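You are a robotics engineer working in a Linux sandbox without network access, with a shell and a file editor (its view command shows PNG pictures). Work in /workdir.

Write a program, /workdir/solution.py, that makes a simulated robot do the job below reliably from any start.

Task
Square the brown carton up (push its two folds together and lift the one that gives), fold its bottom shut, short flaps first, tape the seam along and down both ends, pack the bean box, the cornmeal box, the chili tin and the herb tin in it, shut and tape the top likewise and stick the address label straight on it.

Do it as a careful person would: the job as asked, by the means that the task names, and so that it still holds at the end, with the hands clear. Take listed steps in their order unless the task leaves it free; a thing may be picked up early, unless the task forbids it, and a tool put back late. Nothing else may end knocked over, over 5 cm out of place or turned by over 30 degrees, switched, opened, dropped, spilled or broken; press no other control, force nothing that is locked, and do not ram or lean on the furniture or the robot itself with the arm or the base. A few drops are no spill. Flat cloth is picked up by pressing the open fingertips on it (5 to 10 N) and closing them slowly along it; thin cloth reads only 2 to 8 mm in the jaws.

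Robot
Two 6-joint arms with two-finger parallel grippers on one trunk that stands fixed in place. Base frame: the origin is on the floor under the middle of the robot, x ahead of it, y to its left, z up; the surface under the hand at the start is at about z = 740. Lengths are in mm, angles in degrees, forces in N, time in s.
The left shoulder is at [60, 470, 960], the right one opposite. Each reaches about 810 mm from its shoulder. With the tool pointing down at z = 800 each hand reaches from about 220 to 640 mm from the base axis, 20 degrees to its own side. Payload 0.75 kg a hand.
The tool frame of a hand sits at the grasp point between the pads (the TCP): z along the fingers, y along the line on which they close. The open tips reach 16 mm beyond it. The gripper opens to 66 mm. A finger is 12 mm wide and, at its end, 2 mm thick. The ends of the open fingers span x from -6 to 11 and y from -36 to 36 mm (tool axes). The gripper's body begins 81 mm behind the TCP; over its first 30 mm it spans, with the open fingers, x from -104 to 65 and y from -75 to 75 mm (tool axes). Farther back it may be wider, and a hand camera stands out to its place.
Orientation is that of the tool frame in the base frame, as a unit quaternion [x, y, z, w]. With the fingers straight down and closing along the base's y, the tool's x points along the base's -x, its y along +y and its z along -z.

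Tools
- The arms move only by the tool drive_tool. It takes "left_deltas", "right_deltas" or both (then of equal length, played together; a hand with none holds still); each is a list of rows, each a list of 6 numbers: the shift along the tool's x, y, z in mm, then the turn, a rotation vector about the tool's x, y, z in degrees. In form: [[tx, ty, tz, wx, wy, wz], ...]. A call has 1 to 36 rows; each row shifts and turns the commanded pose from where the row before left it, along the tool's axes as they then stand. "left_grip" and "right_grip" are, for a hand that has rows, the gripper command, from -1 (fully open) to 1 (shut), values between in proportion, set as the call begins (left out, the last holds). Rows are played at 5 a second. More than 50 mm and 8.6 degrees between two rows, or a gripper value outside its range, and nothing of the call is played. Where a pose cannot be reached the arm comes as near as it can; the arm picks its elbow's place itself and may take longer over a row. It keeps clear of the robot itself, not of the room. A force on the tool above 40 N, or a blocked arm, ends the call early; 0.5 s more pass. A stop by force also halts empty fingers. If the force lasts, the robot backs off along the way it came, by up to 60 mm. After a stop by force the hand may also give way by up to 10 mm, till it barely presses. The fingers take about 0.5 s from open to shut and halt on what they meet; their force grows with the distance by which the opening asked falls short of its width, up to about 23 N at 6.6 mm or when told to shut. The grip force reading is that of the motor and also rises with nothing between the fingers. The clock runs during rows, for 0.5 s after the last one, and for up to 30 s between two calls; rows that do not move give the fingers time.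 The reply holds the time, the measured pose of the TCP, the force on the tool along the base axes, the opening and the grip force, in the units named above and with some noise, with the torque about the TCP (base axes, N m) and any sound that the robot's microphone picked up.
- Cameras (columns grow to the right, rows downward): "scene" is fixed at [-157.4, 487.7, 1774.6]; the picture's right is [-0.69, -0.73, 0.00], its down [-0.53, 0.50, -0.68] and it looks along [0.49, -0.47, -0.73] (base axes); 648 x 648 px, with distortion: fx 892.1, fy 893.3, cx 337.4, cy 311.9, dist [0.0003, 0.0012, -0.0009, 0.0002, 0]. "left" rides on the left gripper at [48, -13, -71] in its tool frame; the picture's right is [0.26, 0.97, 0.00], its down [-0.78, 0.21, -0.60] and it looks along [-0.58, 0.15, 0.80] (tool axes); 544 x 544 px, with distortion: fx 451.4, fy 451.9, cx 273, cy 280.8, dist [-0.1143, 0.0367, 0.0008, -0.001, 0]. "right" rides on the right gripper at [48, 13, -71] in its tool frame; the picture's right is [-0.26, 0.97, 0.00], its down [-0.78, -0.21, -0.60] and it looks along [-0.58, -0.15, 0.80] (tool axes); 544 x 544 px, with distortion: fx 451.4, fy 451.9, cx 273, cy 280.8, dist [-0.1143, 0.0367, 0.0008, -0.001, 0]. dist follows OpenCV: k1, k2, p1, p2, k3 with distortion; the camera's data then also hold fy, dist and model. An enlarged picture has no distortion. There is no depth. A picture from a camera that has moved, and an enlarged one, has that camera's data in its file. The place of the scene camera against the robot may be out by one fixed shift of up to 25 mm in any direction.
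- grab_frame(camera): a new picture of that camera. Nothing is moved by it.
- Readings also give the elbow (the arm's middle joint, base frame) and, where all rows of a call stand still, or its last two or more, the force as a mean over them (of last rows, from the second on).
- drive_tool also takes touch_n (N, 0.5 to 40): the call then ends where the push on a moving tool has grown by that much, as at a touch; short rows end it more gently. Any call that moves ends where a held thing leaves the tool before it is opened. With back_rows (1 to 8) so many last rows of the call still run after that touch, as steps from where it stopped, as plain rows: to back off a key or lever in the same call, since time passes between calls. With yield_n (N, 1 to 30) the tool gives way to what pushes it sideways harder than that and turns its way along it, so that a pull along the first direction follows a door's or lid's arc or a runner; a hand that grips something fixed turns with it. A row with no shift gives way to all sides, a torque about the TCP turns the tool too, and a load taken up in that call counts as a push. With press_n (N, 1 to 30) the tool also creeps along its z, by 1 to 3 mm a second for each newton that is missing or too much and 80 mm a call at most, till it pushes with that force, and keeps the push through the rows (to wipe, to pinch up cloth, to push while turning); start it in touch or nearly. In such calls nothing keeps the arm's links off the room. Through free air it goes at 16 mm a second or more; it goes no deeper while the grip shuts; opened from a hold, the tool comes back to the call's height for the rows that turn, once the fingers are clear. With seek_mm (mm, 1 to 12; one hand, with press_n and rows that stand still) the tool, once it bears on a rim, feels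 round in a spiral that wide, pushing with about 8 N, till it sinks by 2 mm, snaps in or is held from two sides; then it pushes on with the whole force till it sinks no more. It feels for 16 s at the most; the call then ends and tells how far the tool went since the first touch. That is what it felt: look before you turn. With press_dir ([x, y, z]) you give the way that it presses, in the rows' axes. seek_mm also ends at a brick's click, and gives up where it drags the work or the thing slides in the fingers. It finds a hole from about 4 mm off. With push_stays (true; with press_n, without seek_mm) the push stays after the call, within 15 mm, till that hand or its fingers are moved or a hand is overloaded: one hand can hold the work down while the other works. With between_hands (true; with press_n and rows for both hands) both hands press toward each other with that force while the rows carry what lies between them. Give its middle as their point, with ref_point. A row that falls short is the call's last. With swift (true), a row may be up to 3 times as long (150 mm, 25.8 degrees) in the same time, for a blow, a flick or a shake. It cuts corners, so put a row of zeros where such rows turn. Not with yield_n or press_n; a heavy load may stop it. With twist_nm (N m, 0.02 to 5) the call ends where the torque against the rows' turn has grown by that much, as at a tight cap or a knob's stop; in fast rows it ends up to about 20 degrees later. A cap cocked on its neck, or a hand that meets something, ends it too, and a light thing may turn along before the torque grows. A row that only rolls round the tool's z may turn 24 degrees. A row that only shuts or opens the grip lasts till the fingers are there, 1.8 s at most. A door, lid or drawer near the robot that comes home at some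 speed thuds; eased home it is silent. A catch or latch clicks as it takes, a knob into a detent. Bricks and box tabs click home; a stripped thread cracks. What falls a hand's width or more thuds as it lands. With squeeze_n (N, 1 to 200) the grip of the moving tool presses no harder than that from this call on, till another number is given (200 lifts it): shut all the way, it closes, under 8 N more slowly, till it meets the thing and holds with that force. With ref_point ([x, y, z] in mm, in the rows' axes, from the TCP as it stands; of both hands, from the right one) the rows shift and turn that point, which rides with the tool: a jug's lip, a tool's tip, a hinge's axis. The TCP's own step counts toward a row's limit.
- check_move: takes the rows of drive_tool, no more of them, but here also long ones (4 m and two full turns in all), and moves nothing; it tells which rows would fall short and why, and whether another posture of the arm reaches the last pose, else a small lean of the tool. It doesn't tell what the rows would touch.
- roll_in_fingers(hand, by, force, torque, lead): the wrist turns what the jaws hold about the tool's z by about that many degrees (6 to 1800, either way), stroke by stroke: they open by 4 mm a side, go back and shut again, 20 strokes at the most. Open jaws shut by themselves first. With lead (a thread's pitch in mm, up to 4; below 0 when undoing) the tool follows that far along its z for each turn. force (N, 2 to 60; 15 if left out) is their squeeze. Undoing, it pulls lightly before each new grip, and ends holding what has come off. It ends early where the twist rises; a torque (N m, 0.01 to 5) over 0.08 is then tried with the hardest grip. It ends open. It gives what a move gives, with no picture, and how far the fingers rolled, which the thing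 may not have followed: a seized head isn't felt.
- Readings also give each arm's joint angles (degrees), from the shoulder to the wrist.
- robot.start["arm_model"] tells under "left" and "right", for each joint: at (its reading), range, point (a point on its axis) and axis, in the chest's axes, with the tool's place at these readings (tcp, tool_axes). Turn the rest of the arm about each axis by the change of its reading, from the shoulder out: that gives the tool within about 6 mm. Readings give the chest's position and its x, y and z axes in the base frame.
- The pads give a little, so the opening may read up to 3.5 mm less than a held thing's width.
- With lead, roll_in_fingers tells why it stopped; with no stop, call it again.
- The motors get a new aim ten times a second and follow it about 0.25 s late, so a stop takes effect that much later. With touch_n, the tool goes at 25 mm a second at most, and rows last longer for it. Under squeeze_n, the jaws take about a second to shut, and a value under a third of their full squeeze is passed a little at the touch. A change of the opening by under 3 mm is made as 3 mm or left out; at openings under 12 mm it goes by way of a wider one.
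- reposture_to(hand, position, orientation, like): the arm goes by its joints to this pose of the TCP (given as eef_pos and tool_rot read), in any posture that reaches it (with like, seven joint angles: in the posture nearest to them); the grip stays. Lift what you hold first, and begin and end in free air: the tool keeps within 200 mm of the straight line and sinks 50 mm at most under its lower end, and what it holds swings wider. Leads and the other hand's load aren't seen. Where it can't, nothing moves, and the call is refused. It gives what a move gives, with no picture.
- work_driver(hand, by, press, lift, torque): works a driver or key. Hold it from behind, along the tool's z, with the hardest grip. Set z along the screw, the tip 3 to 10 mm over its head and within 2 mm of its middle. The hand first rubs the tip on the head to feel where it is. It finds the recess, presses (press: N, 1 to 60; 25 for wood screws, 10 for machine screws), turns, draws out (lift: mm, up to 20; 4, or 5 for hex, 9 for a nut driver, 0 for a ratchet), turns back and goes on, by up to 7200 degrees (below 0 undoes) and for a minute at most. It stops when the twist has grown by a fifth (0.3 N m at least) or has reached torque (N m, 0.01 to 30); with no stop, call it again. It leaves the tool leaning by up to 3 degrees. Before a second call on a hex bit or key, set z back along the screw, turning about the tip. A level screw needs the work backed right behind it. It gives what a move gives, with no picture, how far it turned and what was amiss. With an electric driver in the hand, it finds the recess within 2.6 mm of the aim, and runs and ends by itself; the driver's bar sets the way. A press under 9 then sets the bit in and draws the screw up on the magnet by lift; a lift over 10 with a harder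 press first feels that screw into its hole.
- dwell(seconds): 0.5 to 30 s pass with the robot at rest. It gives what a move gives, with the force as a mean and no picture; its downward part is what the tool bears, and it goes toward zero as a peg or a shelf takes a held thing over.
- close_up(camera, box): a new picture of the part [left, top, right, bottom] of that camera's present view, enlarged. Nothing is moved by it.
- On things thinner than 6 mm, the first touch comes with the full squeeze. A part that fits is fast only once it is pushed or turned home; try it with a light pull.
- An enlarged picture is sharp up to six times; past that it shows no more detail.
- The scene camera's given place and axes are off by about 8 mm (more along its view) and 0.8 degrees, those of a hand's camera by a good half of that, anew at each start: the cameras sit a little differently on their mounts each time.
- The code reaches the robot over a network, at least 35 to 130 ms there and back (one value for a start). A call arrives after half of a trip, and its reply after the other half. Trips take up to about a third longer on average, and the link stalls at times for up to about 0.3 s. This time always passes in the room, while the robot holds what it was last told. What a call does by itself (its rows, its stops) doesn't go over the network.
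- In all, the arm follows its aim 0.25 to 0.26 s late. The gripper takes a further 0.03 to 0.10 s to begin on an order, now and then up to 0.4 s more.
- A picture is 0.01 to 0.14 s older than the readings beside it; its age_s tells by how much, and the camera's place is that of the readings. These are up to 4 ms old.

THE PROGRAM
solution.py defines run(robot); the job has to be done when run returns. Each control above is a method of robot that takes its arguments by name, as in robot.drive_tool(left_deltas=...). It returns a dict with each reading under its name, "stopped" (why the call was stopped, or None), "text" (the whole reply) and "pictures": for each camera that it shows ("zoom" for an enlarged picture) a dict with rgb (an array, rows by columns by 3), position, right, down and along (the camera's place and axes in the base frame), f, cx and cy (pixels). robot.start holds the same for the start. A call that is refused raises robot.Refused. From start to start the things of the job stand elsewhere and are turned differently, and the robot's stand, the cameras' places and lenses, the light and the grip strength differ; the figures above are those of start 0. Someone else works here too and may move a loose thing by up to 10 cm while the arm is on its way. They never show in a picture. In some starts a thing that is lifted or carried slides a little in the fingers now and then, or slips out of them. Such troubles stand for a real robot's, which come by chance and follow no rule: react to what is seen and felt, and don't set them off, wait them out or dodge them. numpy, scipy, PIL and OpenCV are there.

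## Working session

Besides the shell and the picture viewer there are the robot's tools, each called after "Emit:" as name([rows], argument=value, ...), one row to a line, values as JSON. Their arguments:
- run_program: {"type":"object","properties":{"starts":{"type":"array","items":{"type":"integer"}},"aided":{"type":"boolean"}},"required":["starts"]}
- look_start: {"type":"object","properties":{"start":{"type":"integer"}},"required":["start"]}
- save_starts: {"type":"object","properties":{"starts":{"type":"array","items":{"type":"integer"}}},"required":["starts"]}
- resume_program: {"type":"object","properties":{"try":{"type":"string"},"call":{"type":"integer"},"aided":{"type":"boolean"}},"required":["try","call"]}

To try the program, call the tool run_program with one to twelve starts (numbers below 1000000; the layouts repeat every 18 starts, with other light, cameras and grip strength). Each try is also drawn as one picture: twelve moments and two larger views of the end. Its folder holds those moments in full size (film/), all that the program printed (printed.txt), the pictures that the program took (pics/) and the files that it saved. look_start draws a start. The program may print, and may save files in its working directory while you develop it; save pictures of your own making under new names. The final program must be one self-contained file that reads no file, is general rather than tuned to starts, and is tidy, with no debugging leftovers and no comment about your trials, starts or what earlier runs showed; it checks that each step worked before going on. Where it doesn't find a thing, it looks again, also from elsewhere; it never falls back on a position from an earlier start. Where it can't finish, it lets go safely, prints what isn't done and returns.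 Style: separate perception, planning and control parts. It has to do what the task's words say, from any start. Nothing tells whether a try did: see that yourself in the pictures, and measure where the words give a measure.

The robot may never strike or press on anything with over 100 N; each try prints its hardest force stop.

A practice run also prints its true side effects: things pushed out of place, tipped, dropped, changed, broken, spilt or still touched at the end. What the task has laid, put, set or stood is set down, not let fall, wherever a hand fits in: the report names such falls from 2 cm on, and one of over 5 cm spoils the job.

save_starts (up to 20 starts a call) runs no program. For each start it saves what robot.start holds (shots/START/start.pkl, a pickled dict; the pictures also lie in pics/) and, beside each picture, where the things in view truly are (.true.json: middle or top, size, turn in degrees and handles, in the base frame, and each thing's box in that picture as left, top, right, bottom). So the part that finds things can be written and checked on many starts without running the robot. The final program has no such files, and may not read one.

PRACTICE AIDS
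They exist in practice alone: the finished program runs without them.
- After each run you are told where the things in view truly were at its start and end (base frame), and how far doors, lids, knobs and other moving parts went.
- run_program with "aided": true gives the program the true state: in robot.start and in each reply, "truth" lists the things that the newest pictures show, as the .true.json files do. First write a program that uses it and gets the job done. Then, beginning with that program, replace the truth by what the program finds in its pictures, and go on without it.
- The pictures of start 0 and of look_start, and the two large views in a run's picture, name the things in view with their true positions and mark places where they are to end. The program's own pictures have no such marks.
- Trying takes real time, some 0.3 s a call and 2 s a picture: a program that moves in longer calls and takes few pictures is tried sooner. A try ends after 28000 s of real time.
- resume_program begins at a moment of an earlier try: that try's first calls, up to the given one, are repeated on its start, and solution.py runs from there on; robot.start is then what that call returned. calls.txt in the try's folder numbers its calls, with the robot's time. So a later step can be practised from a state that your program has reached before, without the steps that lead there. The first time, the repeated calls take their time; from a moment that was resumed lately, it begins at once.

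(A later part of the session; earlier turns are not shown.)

```bash
cd /workdir; cat parts/40_views.py parts/45_finding.py parts/50_routes.py
```

```text
# ======================================================================================================================
# Perception: pictures, and the calibration of arms and cameras from them
# ======================================================================================================================

class View:
    """A hand camera's picture, freed of distortion, with the posture that it was taken in."""

    HUES = {"brown": (5, 0.42, 0.8), "yellow": (17, 0.7, 4), "red": (-24, 0.55, 1.5), "blue": (183, 0.6, 1.5),
            "green": (130, 0.3, 1)}

    def __init__(self, picture, hand, joints, opening):
        self.hand, self.joints, self.opening = hand, joints, opening
        self.focal = vec(picture["f"], picture.get("fy", picture["f"]))
        self.centre = vec(picture["cx"], picture["cy"])
        matrix = np.array([[self.focal[0], 0, self.centre[0]], [0, self.focal[1], self.centre[1]], [0, 0, 1]])
        self.rgb = cv2.undistort(np.ascontiguousarray(picture["rgb"]), matrix, vec(*picture.get("dist", [0] * 5)))
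        self.size, self.cast, self.tints = len(self.rgb), np.zeros(2), {}
        camera = Pose(picture["position"], axes(picture["along"], x=picture["right"]))
        self.on_tool = Chain(hand).pose(joints).inv() @ camera
        self.place(Chain(hand).pose(joints), Pose(), 3)

    def place(self, tool, mount, margin=1):
        """Sets the camera's frame from the tool's, and marks what the fingers leave open."""
        self.pose = tool @ self.on_tool @ mount
        self.open = np.ones(self.rgb.shape[:2], np.float32)
        for side in (-1, 1):
            finger = [(x + sign * margin, side * (self.opening / 2 + y), z + margin) for xs, ys, z in
                      (((-5, 11), (-margin, 4), 17), ((-27, 27), (-margin, 23), -42), ((-20, 20), (-margin, 25), -60))
                      for x, sign in zip(xs, (-1, 1)) for y in ys]
            self.fill(self.open, tool @ finger, 0)

    def hide(self, centres, radii):
        """Marks what balls cover as not open."""
        depths = (centres - self.pose.p) @ self.pose.z
        for pixel, depth, radius in zip(self.project(centres), depths, radii):
            if depth > radius and np.abs(pixel).max() < 3000:
                cv2.circle(self.open, pixel.astype(int).tolist(), int(1.1 * radius * self.focal[0] / depth), 0, -1)

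    def camera(self, chain, offsets, mount):
        return chain.pose(self.joints + offsets) @ self.on_tool @ mount

    def chroma(self):
        """Warmth and greenness of each pixel, less the camera's cast."""
        red, green, blue = np.moveaxis(np.log(cv2.GaussianBlur(self.rgb.astype(np.float32), (0, 0), 0.7) + 8), 2, 0)
        return np.stack([red - blue, green - (red + blue) / 2], 2) - self.cast

    def tint(self, name):
        """How much of a hue, or of brightness, each pixel has, from 0 to 1."""
        if name not in self.tints:
            if name == "bright":
                strength = self.rgb.min(2) / np.percentile(self.rgb.min(2), 99)
            else:
                angle, full, purity = self.HUES[name]
                along, across = np.moveaxis(self.chroma() @ rot(Z, angle)[:2, :2], 2, 0)
                strength = (along - purity * np.abs(across)) / full
            self.tints[name] = np.clip(strength, 0, 1).astype(np.float32)
        return self.tints[name]

    def project(self, points):
        local = (np.asarray(points) - self.pose.p) @ self.pose.R
        return local[..., :2] / np.maximum(local[..., 2:], 5) * self.focal + self.centre

    def rays(self, pixels):
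        flat = (np.asarray(pixels, float) - self.centre) / self.focal
        return unit(np.concatenate([flat, np.ones_like(flat[..., :1])], -1) @ self.pose.R.T)

    def at_height(self, pixels, z):
        rays = self.rays(pixels)
        return self.pose.p + rays * (z - self.pose.p[2]) / np.minimum(rays[..., 2:], -1e-3)

    def fill(self, image, points, value=1):
        """Paints the convex hull of points into an image of any scale."""
        scale = len(image) / self.size
        pixels = np.clip((self.project(points) + 0.5) * scale - 0.5, -3000, 3000)
        cv2.fillConvexPoly(image, cv2.convexHull(np.round(pixels * 8).astype(np.int32)), value, shift=3)

    def sample(self, image, pixels):
        """An image's values at pixels; 0 outside it."""
        return ndimage.map_coordinates(image, [pixels[..., 1], pixels[..., 0]], order=1, output=float)

    def sees(self, points):
        return self.sample(self.open, self.project(points)) > 0.99


def feature_tracks(views):
    """Marks seen in three views or more: arrays of view number, mark number and place on the unit image plane."""
    sift, places, looks = cv2.SIFT_create(1200, contrastThreshold=0.02, enable_precise_upscale=True), [], []
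    for view in views:
        keys, found = sift.detectAndCompute(cv2.cvtColor(view.rgb, cv2.COLOR_RGB2GRAY), view.open.astype(np.uint8))
        found = np.ones((0, 128), np.float32) if found is None else found
        places.append((np.reshape([key.pt for key in keys], (-1, 2)) - view.centre) / view.focal)
        looks.append(np.sqrt(found / found.sum(1, keepdims=True)))
    pairs = []
    for a, b in itertools.combinations([n for n in range(len(views)) if len(places[n]) > 20], 2):
        likeness = looks[a] @ looks[b].T
        i, j = np.arange(len(likeness)), likeness.argmax(1)
        best, mutual = likeness[i, j], likeness.argmax(0)[j] == i
        likeness[i, j] = 0
        rays = [unit(np.c_[places[n][k], np.ones(len(k))] @ views[n].pose.R.T) for n, k in ((a, i), (b, j))]
        plane = unit(np.cross(views[b].pose.p - views[a].pose.p, rays[0]))
        keep = mutual & (1 - best < 0.65 * (1 - likeness.max(1))) & (np.abs(np.sum(plane * rays[1], 1)) < 0.2)
        i, j = i[keep], j[keep]
        if len(i) >= 12:
            inliers = cv2.findEssentialMat(places[a][i], places[b][j], np.eye(3), cv2.USAC_MAGSAC, 0.999, 0.003)[1]
            if inliers is not None and inliers.sum() >= 12:
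                pairs.append((a, b, i[inliers[:, 0] > 0], j[inliers[:, 0] > 0]))
    track_of = {}
    for a, b, first, second in sorted(pairs, key=lambda pair: -len(pair[2])):
        for i, j in zip(first, second):
            one, two = track_of.setdefault((a, i), {a: i}), track_of.setdefault((b, j), {b: j})
            if not one.keys() & two.keys():
                one.update(two)
                track_of.update({member: one for member in two.items()})
    tracks = {id(track): track for track in track_of.values() if len(track) >= 3}.values()
    rows = np.reshape([(n, mark, *places[n][k]) for mark, track in enumerate(tracks) for n, k in track.items()], (-1, 4))
    return rows[:, 0].astype(int), rows[:, 1].astype(int), rows[:, 2:]


def summed(groups, values, count):
    total = np.zeros((count,) + values.shape[1:])
    np.add.at(total, groups, values)
    return total


def meeting_points(origins, rays, groups):
    """For each group of rays the point nearest to them all."""
    across = np.eye(3) - rays[:, :, None] * rays[:, None]
    count = groups.max() + 1
    return np.linalg.solve(summed(groups, across, count) + 1e-9 * np.eye(3),
                           summed(groups, across @ origins[..., None], count))[..., 0]


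def calibrate(views):
    """Bundle adjustment for each arm's six joint offsets and the six errors of its camera's mount.

    Gives these by hand, and the marks that were placed well.
    """
    seen_in, marks, places = feature_tracks(views)
    if len(marks) < 300:
        raise Trouble("too few marks are in view to calibrate the arms")
    shared, count, total = 12 * len(HANDS), len(views), marks.max() + 1
    spread = np.r_[np.tile([1.2, 0.7, 0.7, 2.5, 1, 4, 4, 4, 6, 0.4, 0.4, 0.4], len(HANDS)), np.tile([0.5] * 3 + [0.08] * 3, count)]
    state, points = np.zeros(len(spread)), None
    owned = [np.r_[12 * HANDS.index(view.hand) + np.arange(12), shared + 6 * n + np.arange(6)]
             for n, view in enumerate(views)]

    def camera(view, x):
        return view.camera(Chain(view.hand), x[:6], nudge(x[6:12])) @ nudge(x[12:])

    for stage, scale in enumerate(np.repeat([30, 15, 8, 4, 2, 1], 3)):
        poses = [camera(view, state[own]) for view, own in zip(views, owned)]
        if stage % 3 == 0:
            effect = np.zeros((count, 6, len(state)))
            for n, (view, own, pose) in enumerate(zip(views, owned, poses)):
                for k, change in zip(own, np.eye(18) * 0.01):
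                    moved = camera(view, state[own] + change)
                    effect[n, :, k] = np.r_[moved.p - pose.p, np.radians(rotvec(moved.R @ pose.R.T))] / 0.01
            effect = effect.reshape(6 * count, -1)
        turns, origins = np.array([pose.R for pose in poses])[seen_in], np.array([pose.p for pose in poses])[seen_in]
        if stage in (0, 3, 6):
            points = meeting_points(origins, unit(np.einsum("nij,nj->ni", turns, np.c_[places, np.ones(len(places))])), marks)
        reach = points[marks] - origins
        local = np.einsum("nji,nj->ni", turns, reach)
        depth = np.maximum(local[:, 2:], 50)
        miss = (local[:, :2] / depth - places) * views[0].focal
        root = (1 + (norm(miss) / scale) ** 2)[:, None, None] ** -0.5
        lens = np.concatenate([np.tile(np.eye(2), (len(depth), 1, 1)), -(local[:, :2] / depth)[..., None]], 2)
        by_point = root * (lens * (views[0].focal / depth)[..., None]) @ turns.transpose(0, 2, 1)
        by_camera = np.concatenate([-by_point, np.cross(by_point, reach[:, None])], 2)
        rows = np.arange(len(marks) + 1)
        cameras = sparse.bsr_matrix((by_camera, seen_in, rows), shape=(2 * len(marks), 6 * count))
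        structure = sparse.bsr_matrix((by_point, marks, rows), shape=(2 * len(marks), 3 * total))
        blocks = np.linalg.inv(summed(marks, by_point.transpose(0, 2, 1) @ by_point, total) + 1e-4 * np.eye(3))
        inverse = sparse.bsr_matrix((blocks, np.arange(total), np.arange(total + 1)))
        cross, weighted = cameras.T @ structure, (root[..., 0] * miss).ravel()
        reduced = (cameras.T @ cameras - cross @ inverse @ cross.T).toarray()
        slope = cameras.T @ weighted - cross @ (inverse @ (structure.T @ weighted))
        step = -np.linalg.solve(effect.T @ reduced @ effect + np.diag(spread ** -2), effect.T @ slope + state / spread ** 2)
        points = points - (inverse @ (structure.T @ weighted + cross.T @ (effect @ step))).reshape(-1, 3)
        state += step
    good = norm(miss) < 1.5
    found = {hand: (state[12 * n:12 * n + 6], nudge(state[12 * n + 6:12 * n + 12])) for n, hand in enumerate(HANDS)}
    return found, points[np.bincount(marks[good], minlength=total) >= 3]
# ======================================================================================================================
# Perception: finding the things
# ======================================================================================================================

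def plan_picture(views, tint, grid):
    """The mean of a tint over the views that see each point of a level grid; near and steep views count most."""
    total, weights = np.zeros(grid.shape[:2]), np.full(grid.shape[:2], 1e-12)
    for view in views:
        pixels, reach = view.project(grid), view.pose.p - grid
        weight = (view.sample(view.open, pixels) > 0.99) * (reach[..., 2] / np.sum(reach ** 2, -1)) ** 2
        total += weight * view.sample(view.tint(tint), pixels)
        weights += weight
    return (total / weights).astype(np.float32)


def slide(views, marks, about, span, turns, cell):
    """Slides a pattern of marks over the plan near a level frame; gives the frame where it fits best and its score."""
    size = int(max(norm(points[:, :2]).max() for _, _, points in marks) / cell) + 1
    ticks = cell * np.arange(-size - int(span / cell), size + int(span / cell) + 1)
    grid = about.p + np.stack(np.meshgrid(ticks, ticks, [0], indexing="ij"), -1)[:, :, 0]
    layers = {(tint, points[0, 2]) for tint, _, points in marks}
    plans = {(tint, z): cv2.GaussianBlur(plan_picture(views, tint, grid + Z * z), (0, 0), 0.7) for tint, z in layers}
    best = -np.inf, about
    for turn in turns:
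        kernels = {layer: np.zeros((2 * size + 1,) * 2, np.float32) for layer in layers}
        for tint, weight, points in marks:
            cells = np.round(points @ rot(Z, about.yaw + turn).T / cell).astype(int) + size
            np.add.at(kernels[tint, points[0, 2]], (cells[:, 0], cells[:, 1]), weight / len(points))
        scores = sum(cv2.filter2D(plans[layer], -1, kernels[layer]) for layer in layers)[size:-size, size:-size]
        i, j = np.unravel_index(scores.argmax(), scores.shape)
        if scores[i, j] > best[0]:
            best = float(scores[i, j]), level(*grid[size + i, size + j], about.yaw + turn)
    return best[::-1]


def find(views, kind, about, span, swing=180):
    """Where a thing of a kind stands within span of a level frame; None if it is not seen there."""
    reach = max(norm(points[:, :2]).max() for _, _, points in kind.marks)
    swing, step = min(swing, kind.period / 2), np.degrees(kind.cell / reach)
    spot, _ = slide(views, kind.marks, about, span, np.arange(-swing, swing + step, 1.5 * step), kind.cell)
    turns = np.linspace(-1, 1, 13) * step if kind.period else [0]
    spot, score = slide(views, kind.marks, spot, 1.5 * kind.cell, turns, max(0.7, kind.cell / 5))
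    return spot if score > kind.least else None


def bare_places(views, flat):
    """Points of the table, 10 mm apart, that were seen and have no wooden tray near them; flat is the carton's spot."""
    grid = np.stack(np.meshgrid(np.arange(240, 700, 10), np.arange(-200, 520, 10), [TABLE + 10], indexing="ij"), -1)[:, :, 0]
    seen = np.any([view.sees(grid) for view in views], 0)
    brown = plan_picture(views, "brown", grid) * (blocks_of(FLAT, flat)[0].distance(grid) > 10)
    wooden = ndimage.binary_opening(ndimage.uniform_filter(brown, 3) > 0.3, np.ones((7, 7)))
    return grid[seen & ~ndimage.binary_dilation(wooden, iterations=2)][:, :2]


def outline(view, solids):
    """Points on the outer outline of convex solids, as mixes of their corners, with their pixels and outward normals."""
    mask, pixels, first, rows = np.zeros((view.size,) * 2, np.float32), view.project(np.vstack(solids)), 0, []
    for corners in solids:
        view.fill(mask, corners)
        ring = first + cv2.convexHull(pixels[first:first + len(corners)].astype(np.float32), returnPoints=False)[:, 0]
        for a, b in zip(ring, np.roll(ring, -1)):
            count = int(min(norm(pixels[b] - pixels[a]), 900) / 9 + 0.5)
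            rows += [(a, b, (k + 0.5) / count) for k in range(count)]
        first += len(corners)
    a, b, share = np.reshape(rows, (-1, 3)).T
    a, b, corner = a.astype(int), b.astype(int), np.eye(first)
    mix = corner[a] * (1 - share[:, None]) + corner[b] * share[:, None]
    places, normals = view.project(mix @ np.vstack(solids)), unit((pixels[b] - pixels[a])[:, ::-1] * (1, -1))
    keep = np.ones(len(places), bool)
    for out in (-5, 2, 6):
        probe = places + out * normals
        keep &= (view.sample(view.open, probe) > 0.99) & ((view.sample(mask, probe) < 0.5) | (out < 0))
    return mix[keep], places[keep], normals[keep]


def edge_offsets(view, tint, places, normals, reach):
    """How far along each normal the tint ends; nan where it shows no edge within reach."""
    steps = np.arange(-reach - 4, reach + 5)
    pixels = places[:, None] + steps[:, None] * normals[:, None]
    profile = view.sample(view.tint(tint), pixels)
    drop = -ndimage.gaussian_filter1d(profile, 1.3, order=1) * (view.sample(view.open, pixels + 4 * normals[:, None]) > 0.99)
    peak = 4 + np.argmax((drop * np.exp(-0.5 * (steps / reach) ** 2))[:, 4:-4], 1)
    before, top, after = (drop[np.arange(len(drop)), peak + k] for k in (-1, 0, 1))
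    fine = (after - before) / np.maximum(2 * (2 * top - before - after), 1e-6)
    return np.where((top > 0.06) & (top >= np.maximum(before, after)), steps[peak] + fine, np.nan)


def likeness(views, tint, solids):
    """By how much the tint that solids cover in the views outweighs the lack of it, as a share of the pictures."""
    total = 0.0
    for view in views:
        mask = np.zeros((view.size // 4,) * 2, np.float32)
        for corners in solids:
            view.fill(mask, corners)
        total += np.mean(mask * view.open[2::4, 2::4] * (2 * np.minimum(1.5 * view.tint(tint)[2::4, 2::4], 1) - 1))
    return total


def climb(views, tint, model, starts, spread):
    """Steps a model's values for as long as its likeness to the views grows; the first of the starts is expected."""
    def merit(values):
        return likeness(views, tint, model(values)) - 6e-4 * np.sum(np.abs(values - vec(*starts[0])) / spread)

    best, values = max(((merit(start), vec(*start)) for start in starts), key=lambda pair: pair[0])
    for size in (1, 0.5, 0.25):
        for _ in range(8):
            trials = [values + sign * size * step for step in np.diag(spread) for sign in (-1, 1)]
            merits = [merit(trial) for trial in trials]
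            if max(merits) < best + 1e-4:
                break
            best, values = max(merits), trials[np.argmax(merits)]
    return values


def fit_outline(views, tint, model, guess, spread, reaches=(20, 14, 9, 6, 5, 5)):
    """Bends a model's outline onto the edges of a tint.

    model gives the solids for some values; these start from guess and are known to about spread.
    Gives the values, how uncertain they remain, and the share of the outline that lies on an edge.
    """
    guess, spread = vec(*guess), vec(*spread)
    values = guess.copy()
    for reach in reaches:
        solids = model(values)
        nudged = [np.vstack(model(values + 0.01 * change)) for change in np.diag(spread)]
        slopes, misses = [], []
        for view in views:
            mix, places, normals = outline(view, solids)
            misses.append(edge_offsets(view, tint, places, normals, reach))
            slopes.append(np.stack([np.sum((view.project(mix @ c) - places) * normals, 1) / 0.01 for c in nudged], 1))
        slopes, misses = np.vstack(slopes), np.concatenate(misses)
        found, step, scale = np.isfinite(misses), np.zeros(len(values)), reach / 4
        misses = np.nan_to_num(misses)
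        for _ in range(4):
            weights = found / (1 + ((misses - slopes @ step) / scale) ** 2) / (12 * scale ** 2)
            normal = slopes.T @ (weights[:, None] * slopes) + np.eye(len(values))
            step = np.linalg.solve(normal, slopes.T @ (weights * misses) + (guess - values) / spread)
        values += step * spread
    agreeing = np.sum(found & (np.abs(misses - slopes @ step) < 4)) / max(len(misses), 30)
    return values, spread * np.sqrt(np.diag(np.linalg.inv(normal))), agreeing


def find_carton(views, build, starts, spread):
    """The values for which build gives the carton that the views show; None if its outline does not agree."""
    def model(values):
        return build(values).solids()

    values, _, agreeing = fit_outline(views, "brown", model, climb(views, "brown", model, starts, spread), spread)
    return values if agreeing > 0.6 else None


def find_leaflet(points):
    """A block round the upright sheet that most of the high marks beyond the things lie on."""
    high = points[(points[:, 2] > TABLE + 15) & (points[:, 0] > 560) & (points[:, 0] < 950)]
    trios = high[np.random.default_rng(0).integers(len(high), size=(300, 3))]
    normals = unit(np.cross(trios[:, 1] - trios[:, 0], trios[:, 2] - trios[:, 0]))
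    near = np.abs(normals @ high.T - np.sum(normals * trios[:, 0], 1)[:, None]) < 3
    sheet = high[near[np.argmax(near.sum(1) * (np.abs(normals[:, 0]) > 0.5))]]
    back = np.linalg.svd(sheet - sheet.mean(0), full_matrices=False)[2][2]
    back *= np.sign(back[0])
    frame = Pose(sheet.mean(0), axes(Z - back * back[2], x=back))
    local = frame.inv() @ sheet
    return Box(frame, local.min(0) - (0, 45, 120), local.max(0) + (120, 45, 30))
# ======================================================================================================================
# Planning: room for the arms
# ======================================================================================================================

class Space:
    """The free room of one arm among blocks and beside the other arm."""

    MARGIN = 22.0

    def __init__(self, arm, blocks, other=None, opening=None):
        self.arm, self.blocks = arm, blocks
        self.tool = arm.tool_balls(opening)
        self.other = None if other is None else other.chain.balls(other.q, other.tool_balls())

    def clearances(self, postures):
        centres, radii = self.arm.chain.balls(postures, self.tool)
        room = np.min([block.distance(centres) for block in self.blocks], 0)
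        if self.other is not None:
            others, sizes = self.other[0][0], self.other[1]
            squares = np.sum(centres ** 2, -1)[..., None] + np.sum(others ** 2, -1) - 2 * centres @ others.T
            room = np.minimum(room, (np.sqrt(np.maximum(squares, 0)) - sizes - 8).min(-1))
        return (room - radii).min(-1)

    def rate(self, poses, enough=MARGIN):
        """How well a run of tool poses can be done: the least of clearance and joint slack, capped at enough."""
        postures = [self.arm.chain.solve(pose) for pose in poses]
        least = min(map(slack, postures))
        if least < 0 or np.abs(np.diff(postures, axis=0)).max(initial=0) > 130:
            return -1000.0
        reach = min(200 - q[2] for q in postures), min(q[2] - 22 for q in postures)
        return min(enough, 3 * least, 3 * min(reach), self.clearances(postures).min())

    def route(self, goal):
        """Postures to go through, by the joints, from the arm's aim to a goal posture."""
        start, chain = self.arm.q, self.arm.chain
        ends = self.clearances([start, goal])
        nodes = [start, goal]
        for q, rise, back in itertools.product((start, goal), (0, 40, 110, 200), (0, 60)):
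            nodes.append(chain.solve(chain.pose(q).ahead(-back).moved(Z * rise)) if rise or back else None)
        chance = np.random.default_rng(0)
        for _ in range(4):
            for share in chance.random(25):
                nodes.append(start + share * (goal - start) + chance.normal(size=6) * (22, 18, 18, 30, 22, 35) - 18 * np.eye(6)[1])
            nodes = nodes[:2] + [q for q in nodes[2:] if slack(q) > 2 and q[4] > 0]
            way = self.search(np.array(nodes), ends)
            if way is not None:
                return way
        raise Trouble(f"no free way for the {self.arm.hand} arm")

    def search(self, nodes, ends):
        """The shortest chain of free legs from the first node to the second, testing legs only as they are needed."""
        weights = vec(8, 8, 7, 3, 3.5, 1.5)
        lengths = norm((nodes[:, None] - nodes) * weights)

        def free(postures):
            away = norm((postures[:, None] - nodes[:2]) * weights)
            return self.clearances(postures) >= np.minimum(self.MARGIN, (ends - 2 + 0.08 * away).min(1))

        usable = free(nodes)
        costs, passed = (lengths + 60) * np.outer(usable, usable), set()
        for _ in range(150):
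            total, before = dijkstra(costs, indices=1, return_predecessors=True)
            if not np.isfinite(total[0]):
                return None
            way = [0]
            while way[-1] != 1:
                way.append(before[way[-1]])
            for a, b in zip(way, way[1:]):
                if (a, b) not in passed and not free(np.linspace(nodes[a], nodes[b], int(lengths[a, b] / 16) + 2)).all():
                    costs[a, b] = costs[b, a] = 0
                    break
                passed.add((a, b))
            else:
                return list(nodes[way[1:]])
        return None
```

```bash
cd /workdir; cat parts/55_moves.py parts/57_choices.py
```

```text
# ======================================================================================================================
# Planning: tool poses for each kind of move
# ======================================================================================================================

def tip_at(point, R, offset=(0, 0, 0)):
    """The tool pose that puts the shut fingers' tip, or a point at an offset from it, on a point."""
    return Pose(point - R @ (FINGERTIP + offset), R)


def pressing(pose, force):
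    return Push(pose, np.asarray(force, float), pose @ FINGERTIP)


def gazes(hand, target, azimuth, tilt, distance):
    """Tool poses that show a target to the hand's camera from about one direction, each with its cost."""
    for swing, nod, farther, roll in itertools.product((0, -25, 25), (0, -12, 12, 24), (0, -60, 60), range(0, 360, 30)):
        along = lean(rot(Z, azimuth + swing) @ X, tilt + nod)
        camera = Pose(target - along * (distance + farther), axes(along, x=rot(Z, roll) @ X) @ rot(X, -8))
        yield abs(swing) + 2 * abs(nod) + abs(farther) / 2, camera @ camera_mount(hand).inv()


def goods_grasp(turn, slant, depth):
    """The hand across a box or tin, in that thing's frame, slanted along it."""
    return tip_at(Z * (GOODS_HEIGHT - depth), rot(Z, turn) @ rot(Y, slant) @ axes(-Z, y=Y))


def hover(grasp):
    """Short of a grasp, where the hand's camera shows the thing between the fingers."""
    return grasp @ Pose((30, 0, -90))


def flat_drag(spot, along, turn):
    """The shut right hand upright on the flat carton, at a place between its folds."""
    return tip_at(spot @ vec(0, along, 2 * CARD), spot.R @ axes(lean(Y, 6), x=rot(Z, turn) @ X))


def fold_stop(spot, corner):
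    """The shut left hand with its tip on the table against the left fold; it leans out as the wall rises."""
    R = spot.R @ axes(lean(-Y, np.interp(corner, (40, 85), (27, 42))), x=-X)
    return tip_at(spot @ vec(0, HALF_LENGTH + 2, 1), R)


def right_fold(spot, corner):
    return spot @ vec(0, -HALF_LENGTH - 2 * HALF_WIDTH * cosd(corner), CARD + 2 * HALF_WIDTH * sind(corner))


def fold_hook(spot, corner):
    """The open right hand with its outer finger behind the right fold."""
    hang = np.interp(corner, (12, 45), (0, 6))
    return tip_at(right_fold(spot, corner) - Z * hang, spot.R @ axes(lean(Y, 15), x=-X), (0, -FULL_OPENING / 2, 0))


def top_drag(spot, corner):
    """The open right hand with its inner fingertip on the lying tube's upper wall."""
    R = spot.R @ axes(lean(Y, np.interp(corner, (88, 108), (4, -4))), x=-X)
    return tip_at(right_fold(spot, corner) + spot.R @ vec(0, 63, CARD), R, (0, FULL_OPENING / 2 + 1, 0))


def flap_pinch(tube):
    """The right hand on the lying tube's right short flap, in the carton's frame."""
    R = axes(-Z * sind(38) + Y * cosd(38), y=X)
    return tip_at(tube.pose.inv() @ (tube.hinge(NEAR) @ vec(0, 0, FLAP - 18)), R)


def turning_up(tube, goal):
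    """Frames that take the carton from lying to standing. Its far edge stays on the table while its weight would skew it."""
    middle, frames = Pose(-Z * WALL / 2), []
    first, last = (tube.pose @ middle).p, (goal.pose @ middle).p
    for share in np.linspace(0, 1, 13)[1:]:
        R = rot(Z, share * wrap(goal.pose.yaw - tube.pose.yaw)) @ tube.pose.R @ rot(X, 90 * share)
        frame = Pose(first + share * (last - first), R) @ middle.inv()
        lowest = np.vstack(Carton(frame, tube.corner).solids())[:, 2].min()
        frames.append(frame.moved(Z * (TABLE + np.interp(share, (0.65, 0.85), (-1, 15)) - lowest)))
    return frames


def finger_back(point, toward, angle, overhang, roll):
    """The shut hand, leaning toward a level direction, with its lower finger's back on a point short of the tip."""
    R = axes(lean(toward, angle), x=roll * np.cross(toward, Z))
    under = -unit(toward) * cosd(angle) - Z * sind(angle)
    return tip_at(point - under * (FINGER_SLOPE * overhang + 2), R, (0, 0, -overhang))


def flap_pull(carton, side, angle, sense, roll, depth, slant=46):
    """The hand that draws a flap toward itself, inward (sense 1) or outward (-1): over its edge, then on its face."""
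    hinge = carton.hinge(side)
    flap = hinge @ Pose(R=rot(Y, -sense * angle))
    toward = rot(Z, np.interp(angle, (50, 90), (-15, 0)) * (side == NEAR)) @ (sense * hinge.x)
    if angle <= 62:
        return finger_back(flap @ vec(2 * sense, 0, FLAP) - Z * depth, toward, slant, 25, roll)
    return finger_back(flap @ vec(sense, 0, FLAP - 25) - Z * depth, toward,
                       np.interp(angle, (62, 90, 120), (slant, 30, 5)), 0, roll)


def flap_push(carton, side, angle, depth):
    """The hand that pushes a long flap shut from outside."""
    along, roll = (-40, 1) if side == LEFT else (25, -1)
    edge = carton.hinge(side) @ Pose(R=rot(Y, -angle)) @ vec(2, 0, FLAP) + carton.pose.x * along
    return finger_back(edge - Z * depth, -carton.hinge(side).x, np.interp(angle, (0, 30, 60, 85), (86, 78, 72, 66)),
                       np.interp(angle, (0, 50, 85), (25, 22, 12)), roll)


def short_flap_hold(carton, height):
    """The open right hand with one fingertip on each short flap."""
    R = carton.pose.R @ rot(Z, 10) @ axes(lean(X, 22), x=Y)
    return tip_at(carton.pose @ vec(46, -27, height), R, (0, np.sign(R[2, 1]) * (FULL_OPENING / 2 + 1), 0))


def straddle(carton, along, height):
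    """The open left hand with one fingertip on each long flap."""
    toward = carton.pose.R @ rot(Z, -30 if along < 0 else -60) @ X
    return tip_at(carton.pose @ vec(along, 0, CARD / 2 + height), axes(lean(toward, 45), x=-toward), (5.5, 0, 0))


# The tool in the gun's frame: as it takes the handle, and amid the few degrees that the held gun can swing through.
GUN_GRASP = Pose((-184, 32.6, -9), axes(lean(X, 30), x=-X))
GUN_HELD = Pose((-185, 33.5, -12), axes(lean(X, 32.5), x=-X))
GUN_WEIGHT, GUN_CENTRE, ROLLER = 4.4, vec(-120, 45, 0), 12.0
# For each face that is taped: how steeply the handle stands, and how far the gun has swung sideways by then.
GUN_STANCES = {FAR: (92, 9), TOP: (76, -4), NEAR: (20, -9)}


def gun_at(carton, face, along, height, force=(0, 0)):
    """The hand that holds the roller on the seam's line, for a face of the carton.

    force is the roller's push along the seam and upward. The gun rocks in the fingers under it, so the hand turns on by as
    much. It also leans a little to the side from which the pressed roller rights itself.
    """
    pitch, swung = GUN_STANCES[face]
    R = rot(Z, (carton.corner - 90) * (face != TOP)) @ axes(-Y, x=X * cosd(pitch) - Z * sind(pitch)) @ rot(Y, 2)
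    gun = carton.pose @ Pose((along, -swung, height), R)
    hand, push = gun @ GUN_HELD, carton.pose.R @ vec(force[0], 0, force[1])
    torque = (np.cross(gun.p - hand.p, push) + np.cross(gun @ GUN_CENTRE - hand.p, GUN_WEIGHT * Z)) @ hand.z / 1000
    return Push(hand.turned(hand.z, np.sign(torque) * np.interp(abs(torque), (0, 0.55, 1.3), (0, 3.5, 17))), push, gun.p)


def wall_clamp(spot, hand, gap, roll):
    """The shut hand with its tip low on a long wall of the carton that stands on a spot; roll turns it about itself."""
    out = SIDE[hand] * Y
    R = spot.R @ axes(-out * cosd(12) - Z * sind(12), x=X * sind(roll) - Z * cosd(roll))
    return tip_at(spot @ (out * (HALF_WIDTH + CARD + gap) + Z * (FLAP + 13)), R)


# For each of the goods: how far along the carton it goes, and on which side.
PACKING = {"bean box": (-47, 1), "cornmeal box": (-47, -1), "chili tin": (50, 1), "herb tin": (50, -1)}


def packing_grasps(name):
    """The shallow grasps with which the gripper fits into the carton."""
    return [goods_grasp(turn, slant, 15) for slant in (10, -25) for turn in range(0, 360, GOODS[name].period or 30)]


def packing_pose(carton, name, grasp):
    """The hand as it sets a box or tin into the carton: on its inner edge, the wrist leaning toward the carton's middle."""
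    along, side = PACKING[name]
    edge = Pose((along, side * 13, 2 - WALL), rot(X, side * 16))
    return carton.pose @ edge @ level(0, side * GOODS_WIDTH / 2, 0, -heading(along * grasp.z)) @ grasp


def label_pinch(frame, along, height):
    """The left hand on the label's free end, closing across its faces; frame lies amid the label."""
    return tip_at(frame @ vec(along, 0, height), frame.R @ rot(Y, 36) @ rot(Z, -15) @ axes(X, y=Z))


def dab(frame, along, height):
    """The shut right hand with its tip on the label, amid which frame lies."""
    return tip_at(frame @ vec(along, 0, height), frame.R @ axes(lean(vec(-0.3, 1, 0), 25), x=-Y))
# ======================================================================================================================
# Planning: where the work is done
# ======================================================================================================================

Sites = namedtuple("Sites", "flat tube station")


def gap_between(blocks, others):
    balls = np.vstack([block.balls(10) for block in blocks])
    return min((other.distance(balls[:, :3]) - balls[:, 3]).min() for other in others)


def rate_squaring(spaces, flat, tube):
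    """How well the carton can be opened from one spot and bent over and picked up at another."""
    lying = Carton.lying(tube, 90)
    runs = (("left", [fold_stop(flat, 2), fold_stop(flat, 45), fold_stop(tube, 88)]),
            ("right", [fold_hook(flat, 2), fold_hook(flat, 45), fold_hook(tube, 88), top_drag(tube, 90), top_drag(tube, 135)]),
            ("right", [lying.pose @ flap_pinch(lying)]))
    shapes = Carton.lying(flat, 2).blocks() + Carton.lying(tube, 135).blocks()
    return min(gap_between(shapes, spaces["left"].blocks), *(spaces[hand].rate(poses) for hand, poses in runs))


def upright_spot(station):
    """Where the carton stands once it is turned over: it is lower then, and the gun needs more room before it."""
    return level(408, station.p[1] - 5, TABLE, -2)


def rate_station(spaces, spot):
    """How well the standing carton can be shut, taped and turned over on a spot."""
    upright = upright_spot(spot)
    top, bottom = Carton.standing(upright, 90, (0,) * 4, True), Carton.standing(spot, 90, (0,) * 4, False)
    turn = (spot, 12, 90), (spot, 0, 90), (spot.moved(Z * 110), 0, 180), (upright, 0, 270), (upright, 12, 270)
    runs = [(hand, [wall_clamp(place, hand, gap, roll) for place, gap, roll in turn]) for hand in HANDS]
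    for carton in (top, bottom):
        runs += [("left", [straddle(carton, -55, 0)]), ("left", [flap_push(carton, LEFT, angle, 0) for angle in (0, 40, 85)]),
                 ("right", [flap_push(carton, RIGHT, angle, 0) for angle in (0, 40, 85)]),
                 ("right", [gun_at(carton, *place).pose for place in ((FAR, 140, -48), (FAR, 140, 40), (TOP, -110, 15))])]
    return min(gap_between(top.body(), spaces["left"].blocks), *(spaces[hand].rate(poses) for hand, poses in runs))


def choose_sites(spaces, found):
    """The spots for the flat carton, the lying tube and the standing carton that leave the arms most room."""
    def merit(flat, tube):
        effort = 0 if flat is found else 6 + norm(flat.p - level(395, -120, TABLE).p) / 30 + abs(flat.yaw) / 5
        return min(rate_squaring(spaces, flat, tube), 12) - effort - abs(tube.p[1] + 200) / 20

    flats = [level(x, y, TABLE, yaw) for x in (385, 400, 415) for y in (-200, -175, -150, -120, -90) for yaw in (0, -8)]
    pairs = [(flat, flat.moved(flat.y * (y - flat.p[1]))) for flat in flats + [found] * int(abs(found.yaw) < 13)
             for y in (-180, -200, -220) if y < flat.p[1] + 5]
    stations = [level(x, y, TABLE, yaw) for x in (380, 390) for y in (-145, -155, -165) for yaw in (-8, -2)]
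    station = max(stations, key=lambda spot: min(rate_station(spaces, spot), 15) - abs(spot.p[1] + 155) / 20)
    return Sites(*max(pairs, key=lambda pair: merit(*pair)), station)


def working_room(sites, found):
    """Blocks on the table that have to be free of goods."""
    room = [Box(found.blend(sites.flat, share), (-140, -275, 0), (140, 125, 50)) for share in np.linspace(0, 1, 4)]
    room += [Box(sites.flat, (-40, 0, 0), (40, HALF_LENGTH + 130, 50)), Box(sites.tube, (-140, -150, 0), (140, HALF_LENGTH + 65, 50))]
    return room + [Box(sites.station, (-160, -125, 0), (180, 125, 50)), Box(sites.station, (-55, 0, 0), (75, HALF_WIDTH + 135, 50)),
                   Box(upright_spot(sites.station), (-125, 0, 0), (0, HALF_WIDTH + 160, 50))]


def free_places(scene, name, room):
    """Spots on the bare table where a box or tin stands clear of the room and of all else, the nearest first."""
    kind, now = GOODS[name], scene.spots[name]
    length, width = kind.blocks[0][1][:2]
    rim = rectangle(length, width, GOODS_HEIGHT / 2)[::10]
    spots = [level(x, y, TABLE, yaw) for x, y in scene.bare[scene.bare.sum(1) % 20 == 0]
             for yaw in (range(0, 180, 30) if kind.period else [0])]
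    points = np.array([spot @ rim for spot in spots])
    free = cKDTree(scene.bare).query(points[..., :2])[0].max(1) < 7.5
    free &= points[..., 0].min(1) > 255
    for blocks, margin in ((room, 2), (scene.blocks((name, "table", "flat carton")), 32)):
        for block in blocks:
            free &= block.distance(points).min(1) > margin
    return sorted(itertools.compress(spots, free), key=lambda spot: norm(spot.p - now.p) + abs(wrap(spot.yaw - now.yaw, 180)) / 2)


def rate_pick(space, grasp):
    return space.rate([hover(grasp), grasp.ahead(-40), grasp, grasp.moved(Z * 70)], 12)


def best_grasp(space, spot, grasps):
    """The rating of the best of some grasps of a thing on a spot, and that grasp; the earlier one of equals."""
    return max(((rate_pick(space, spot @ grasp), grasp) for grasp in grasps), key=lambda pair: pair[0])


def goods_grasps(name, slants=(0, 12, -12, 24, -24, 36, -36, 48, -48)):
    return [goods_grasp(turn, slant, 20) for slant in slants for turn in range(0, 360, GOODS[name].period or 30)]


def ways_to_take(spaces, name, spot):
    """The roomiest ways to lift a box or tin, as hand, skew and grasp. A box rights itself in a hand that comes a little skew."""
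    def rate(skews):
        return [(rate_pick(spaces[hand], spot @ skew @ grasp), hand, skew, grasp)
                for skew in skews for grasp in goods_grasps(name) for hand in HANDS]

    rated = rate([Pose()])
    if GOODS[name].period and max(entry[0] for entry in rated) <= 6:
        rated += rate([Pose().turned(X, tilt, Z * GOODS_HEIGHT / 2).turned(Z, twist) for tilt in (0, 10, -10) for twist in (0, 12, -12)][1:])
    least = max(min(max(entry[0] for entry in rated) - 3, 6), -2)
    return [entry[1:] for entry in rated if entry[0] > least]


def plan_shift(spaces, name, spot, places):
    """A way to lift a box or tin and the first of the places that it can be taken to; None if there is none."""
    ways = ways_to_take(spaces, name, spot)
    for place in places if ways else ():
        for (hand, skew, grasp), turn in itertools.product(ways, range(0, 360, GOODS[name].period or 90)):
            turned, chain = place.turned(Z, turn), spaces[hand].arm.chain
            first, last = chain.solve(spot @ skew @ grasp), chain.solve(turned @ grasp)
            if slack(last) > 3 and abs(last[5] - first[5]) < 150 and rate_pick(spaces[hand], turned @ grasp) > 9:
                return hand, skew, grasp, turned
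    return None
```

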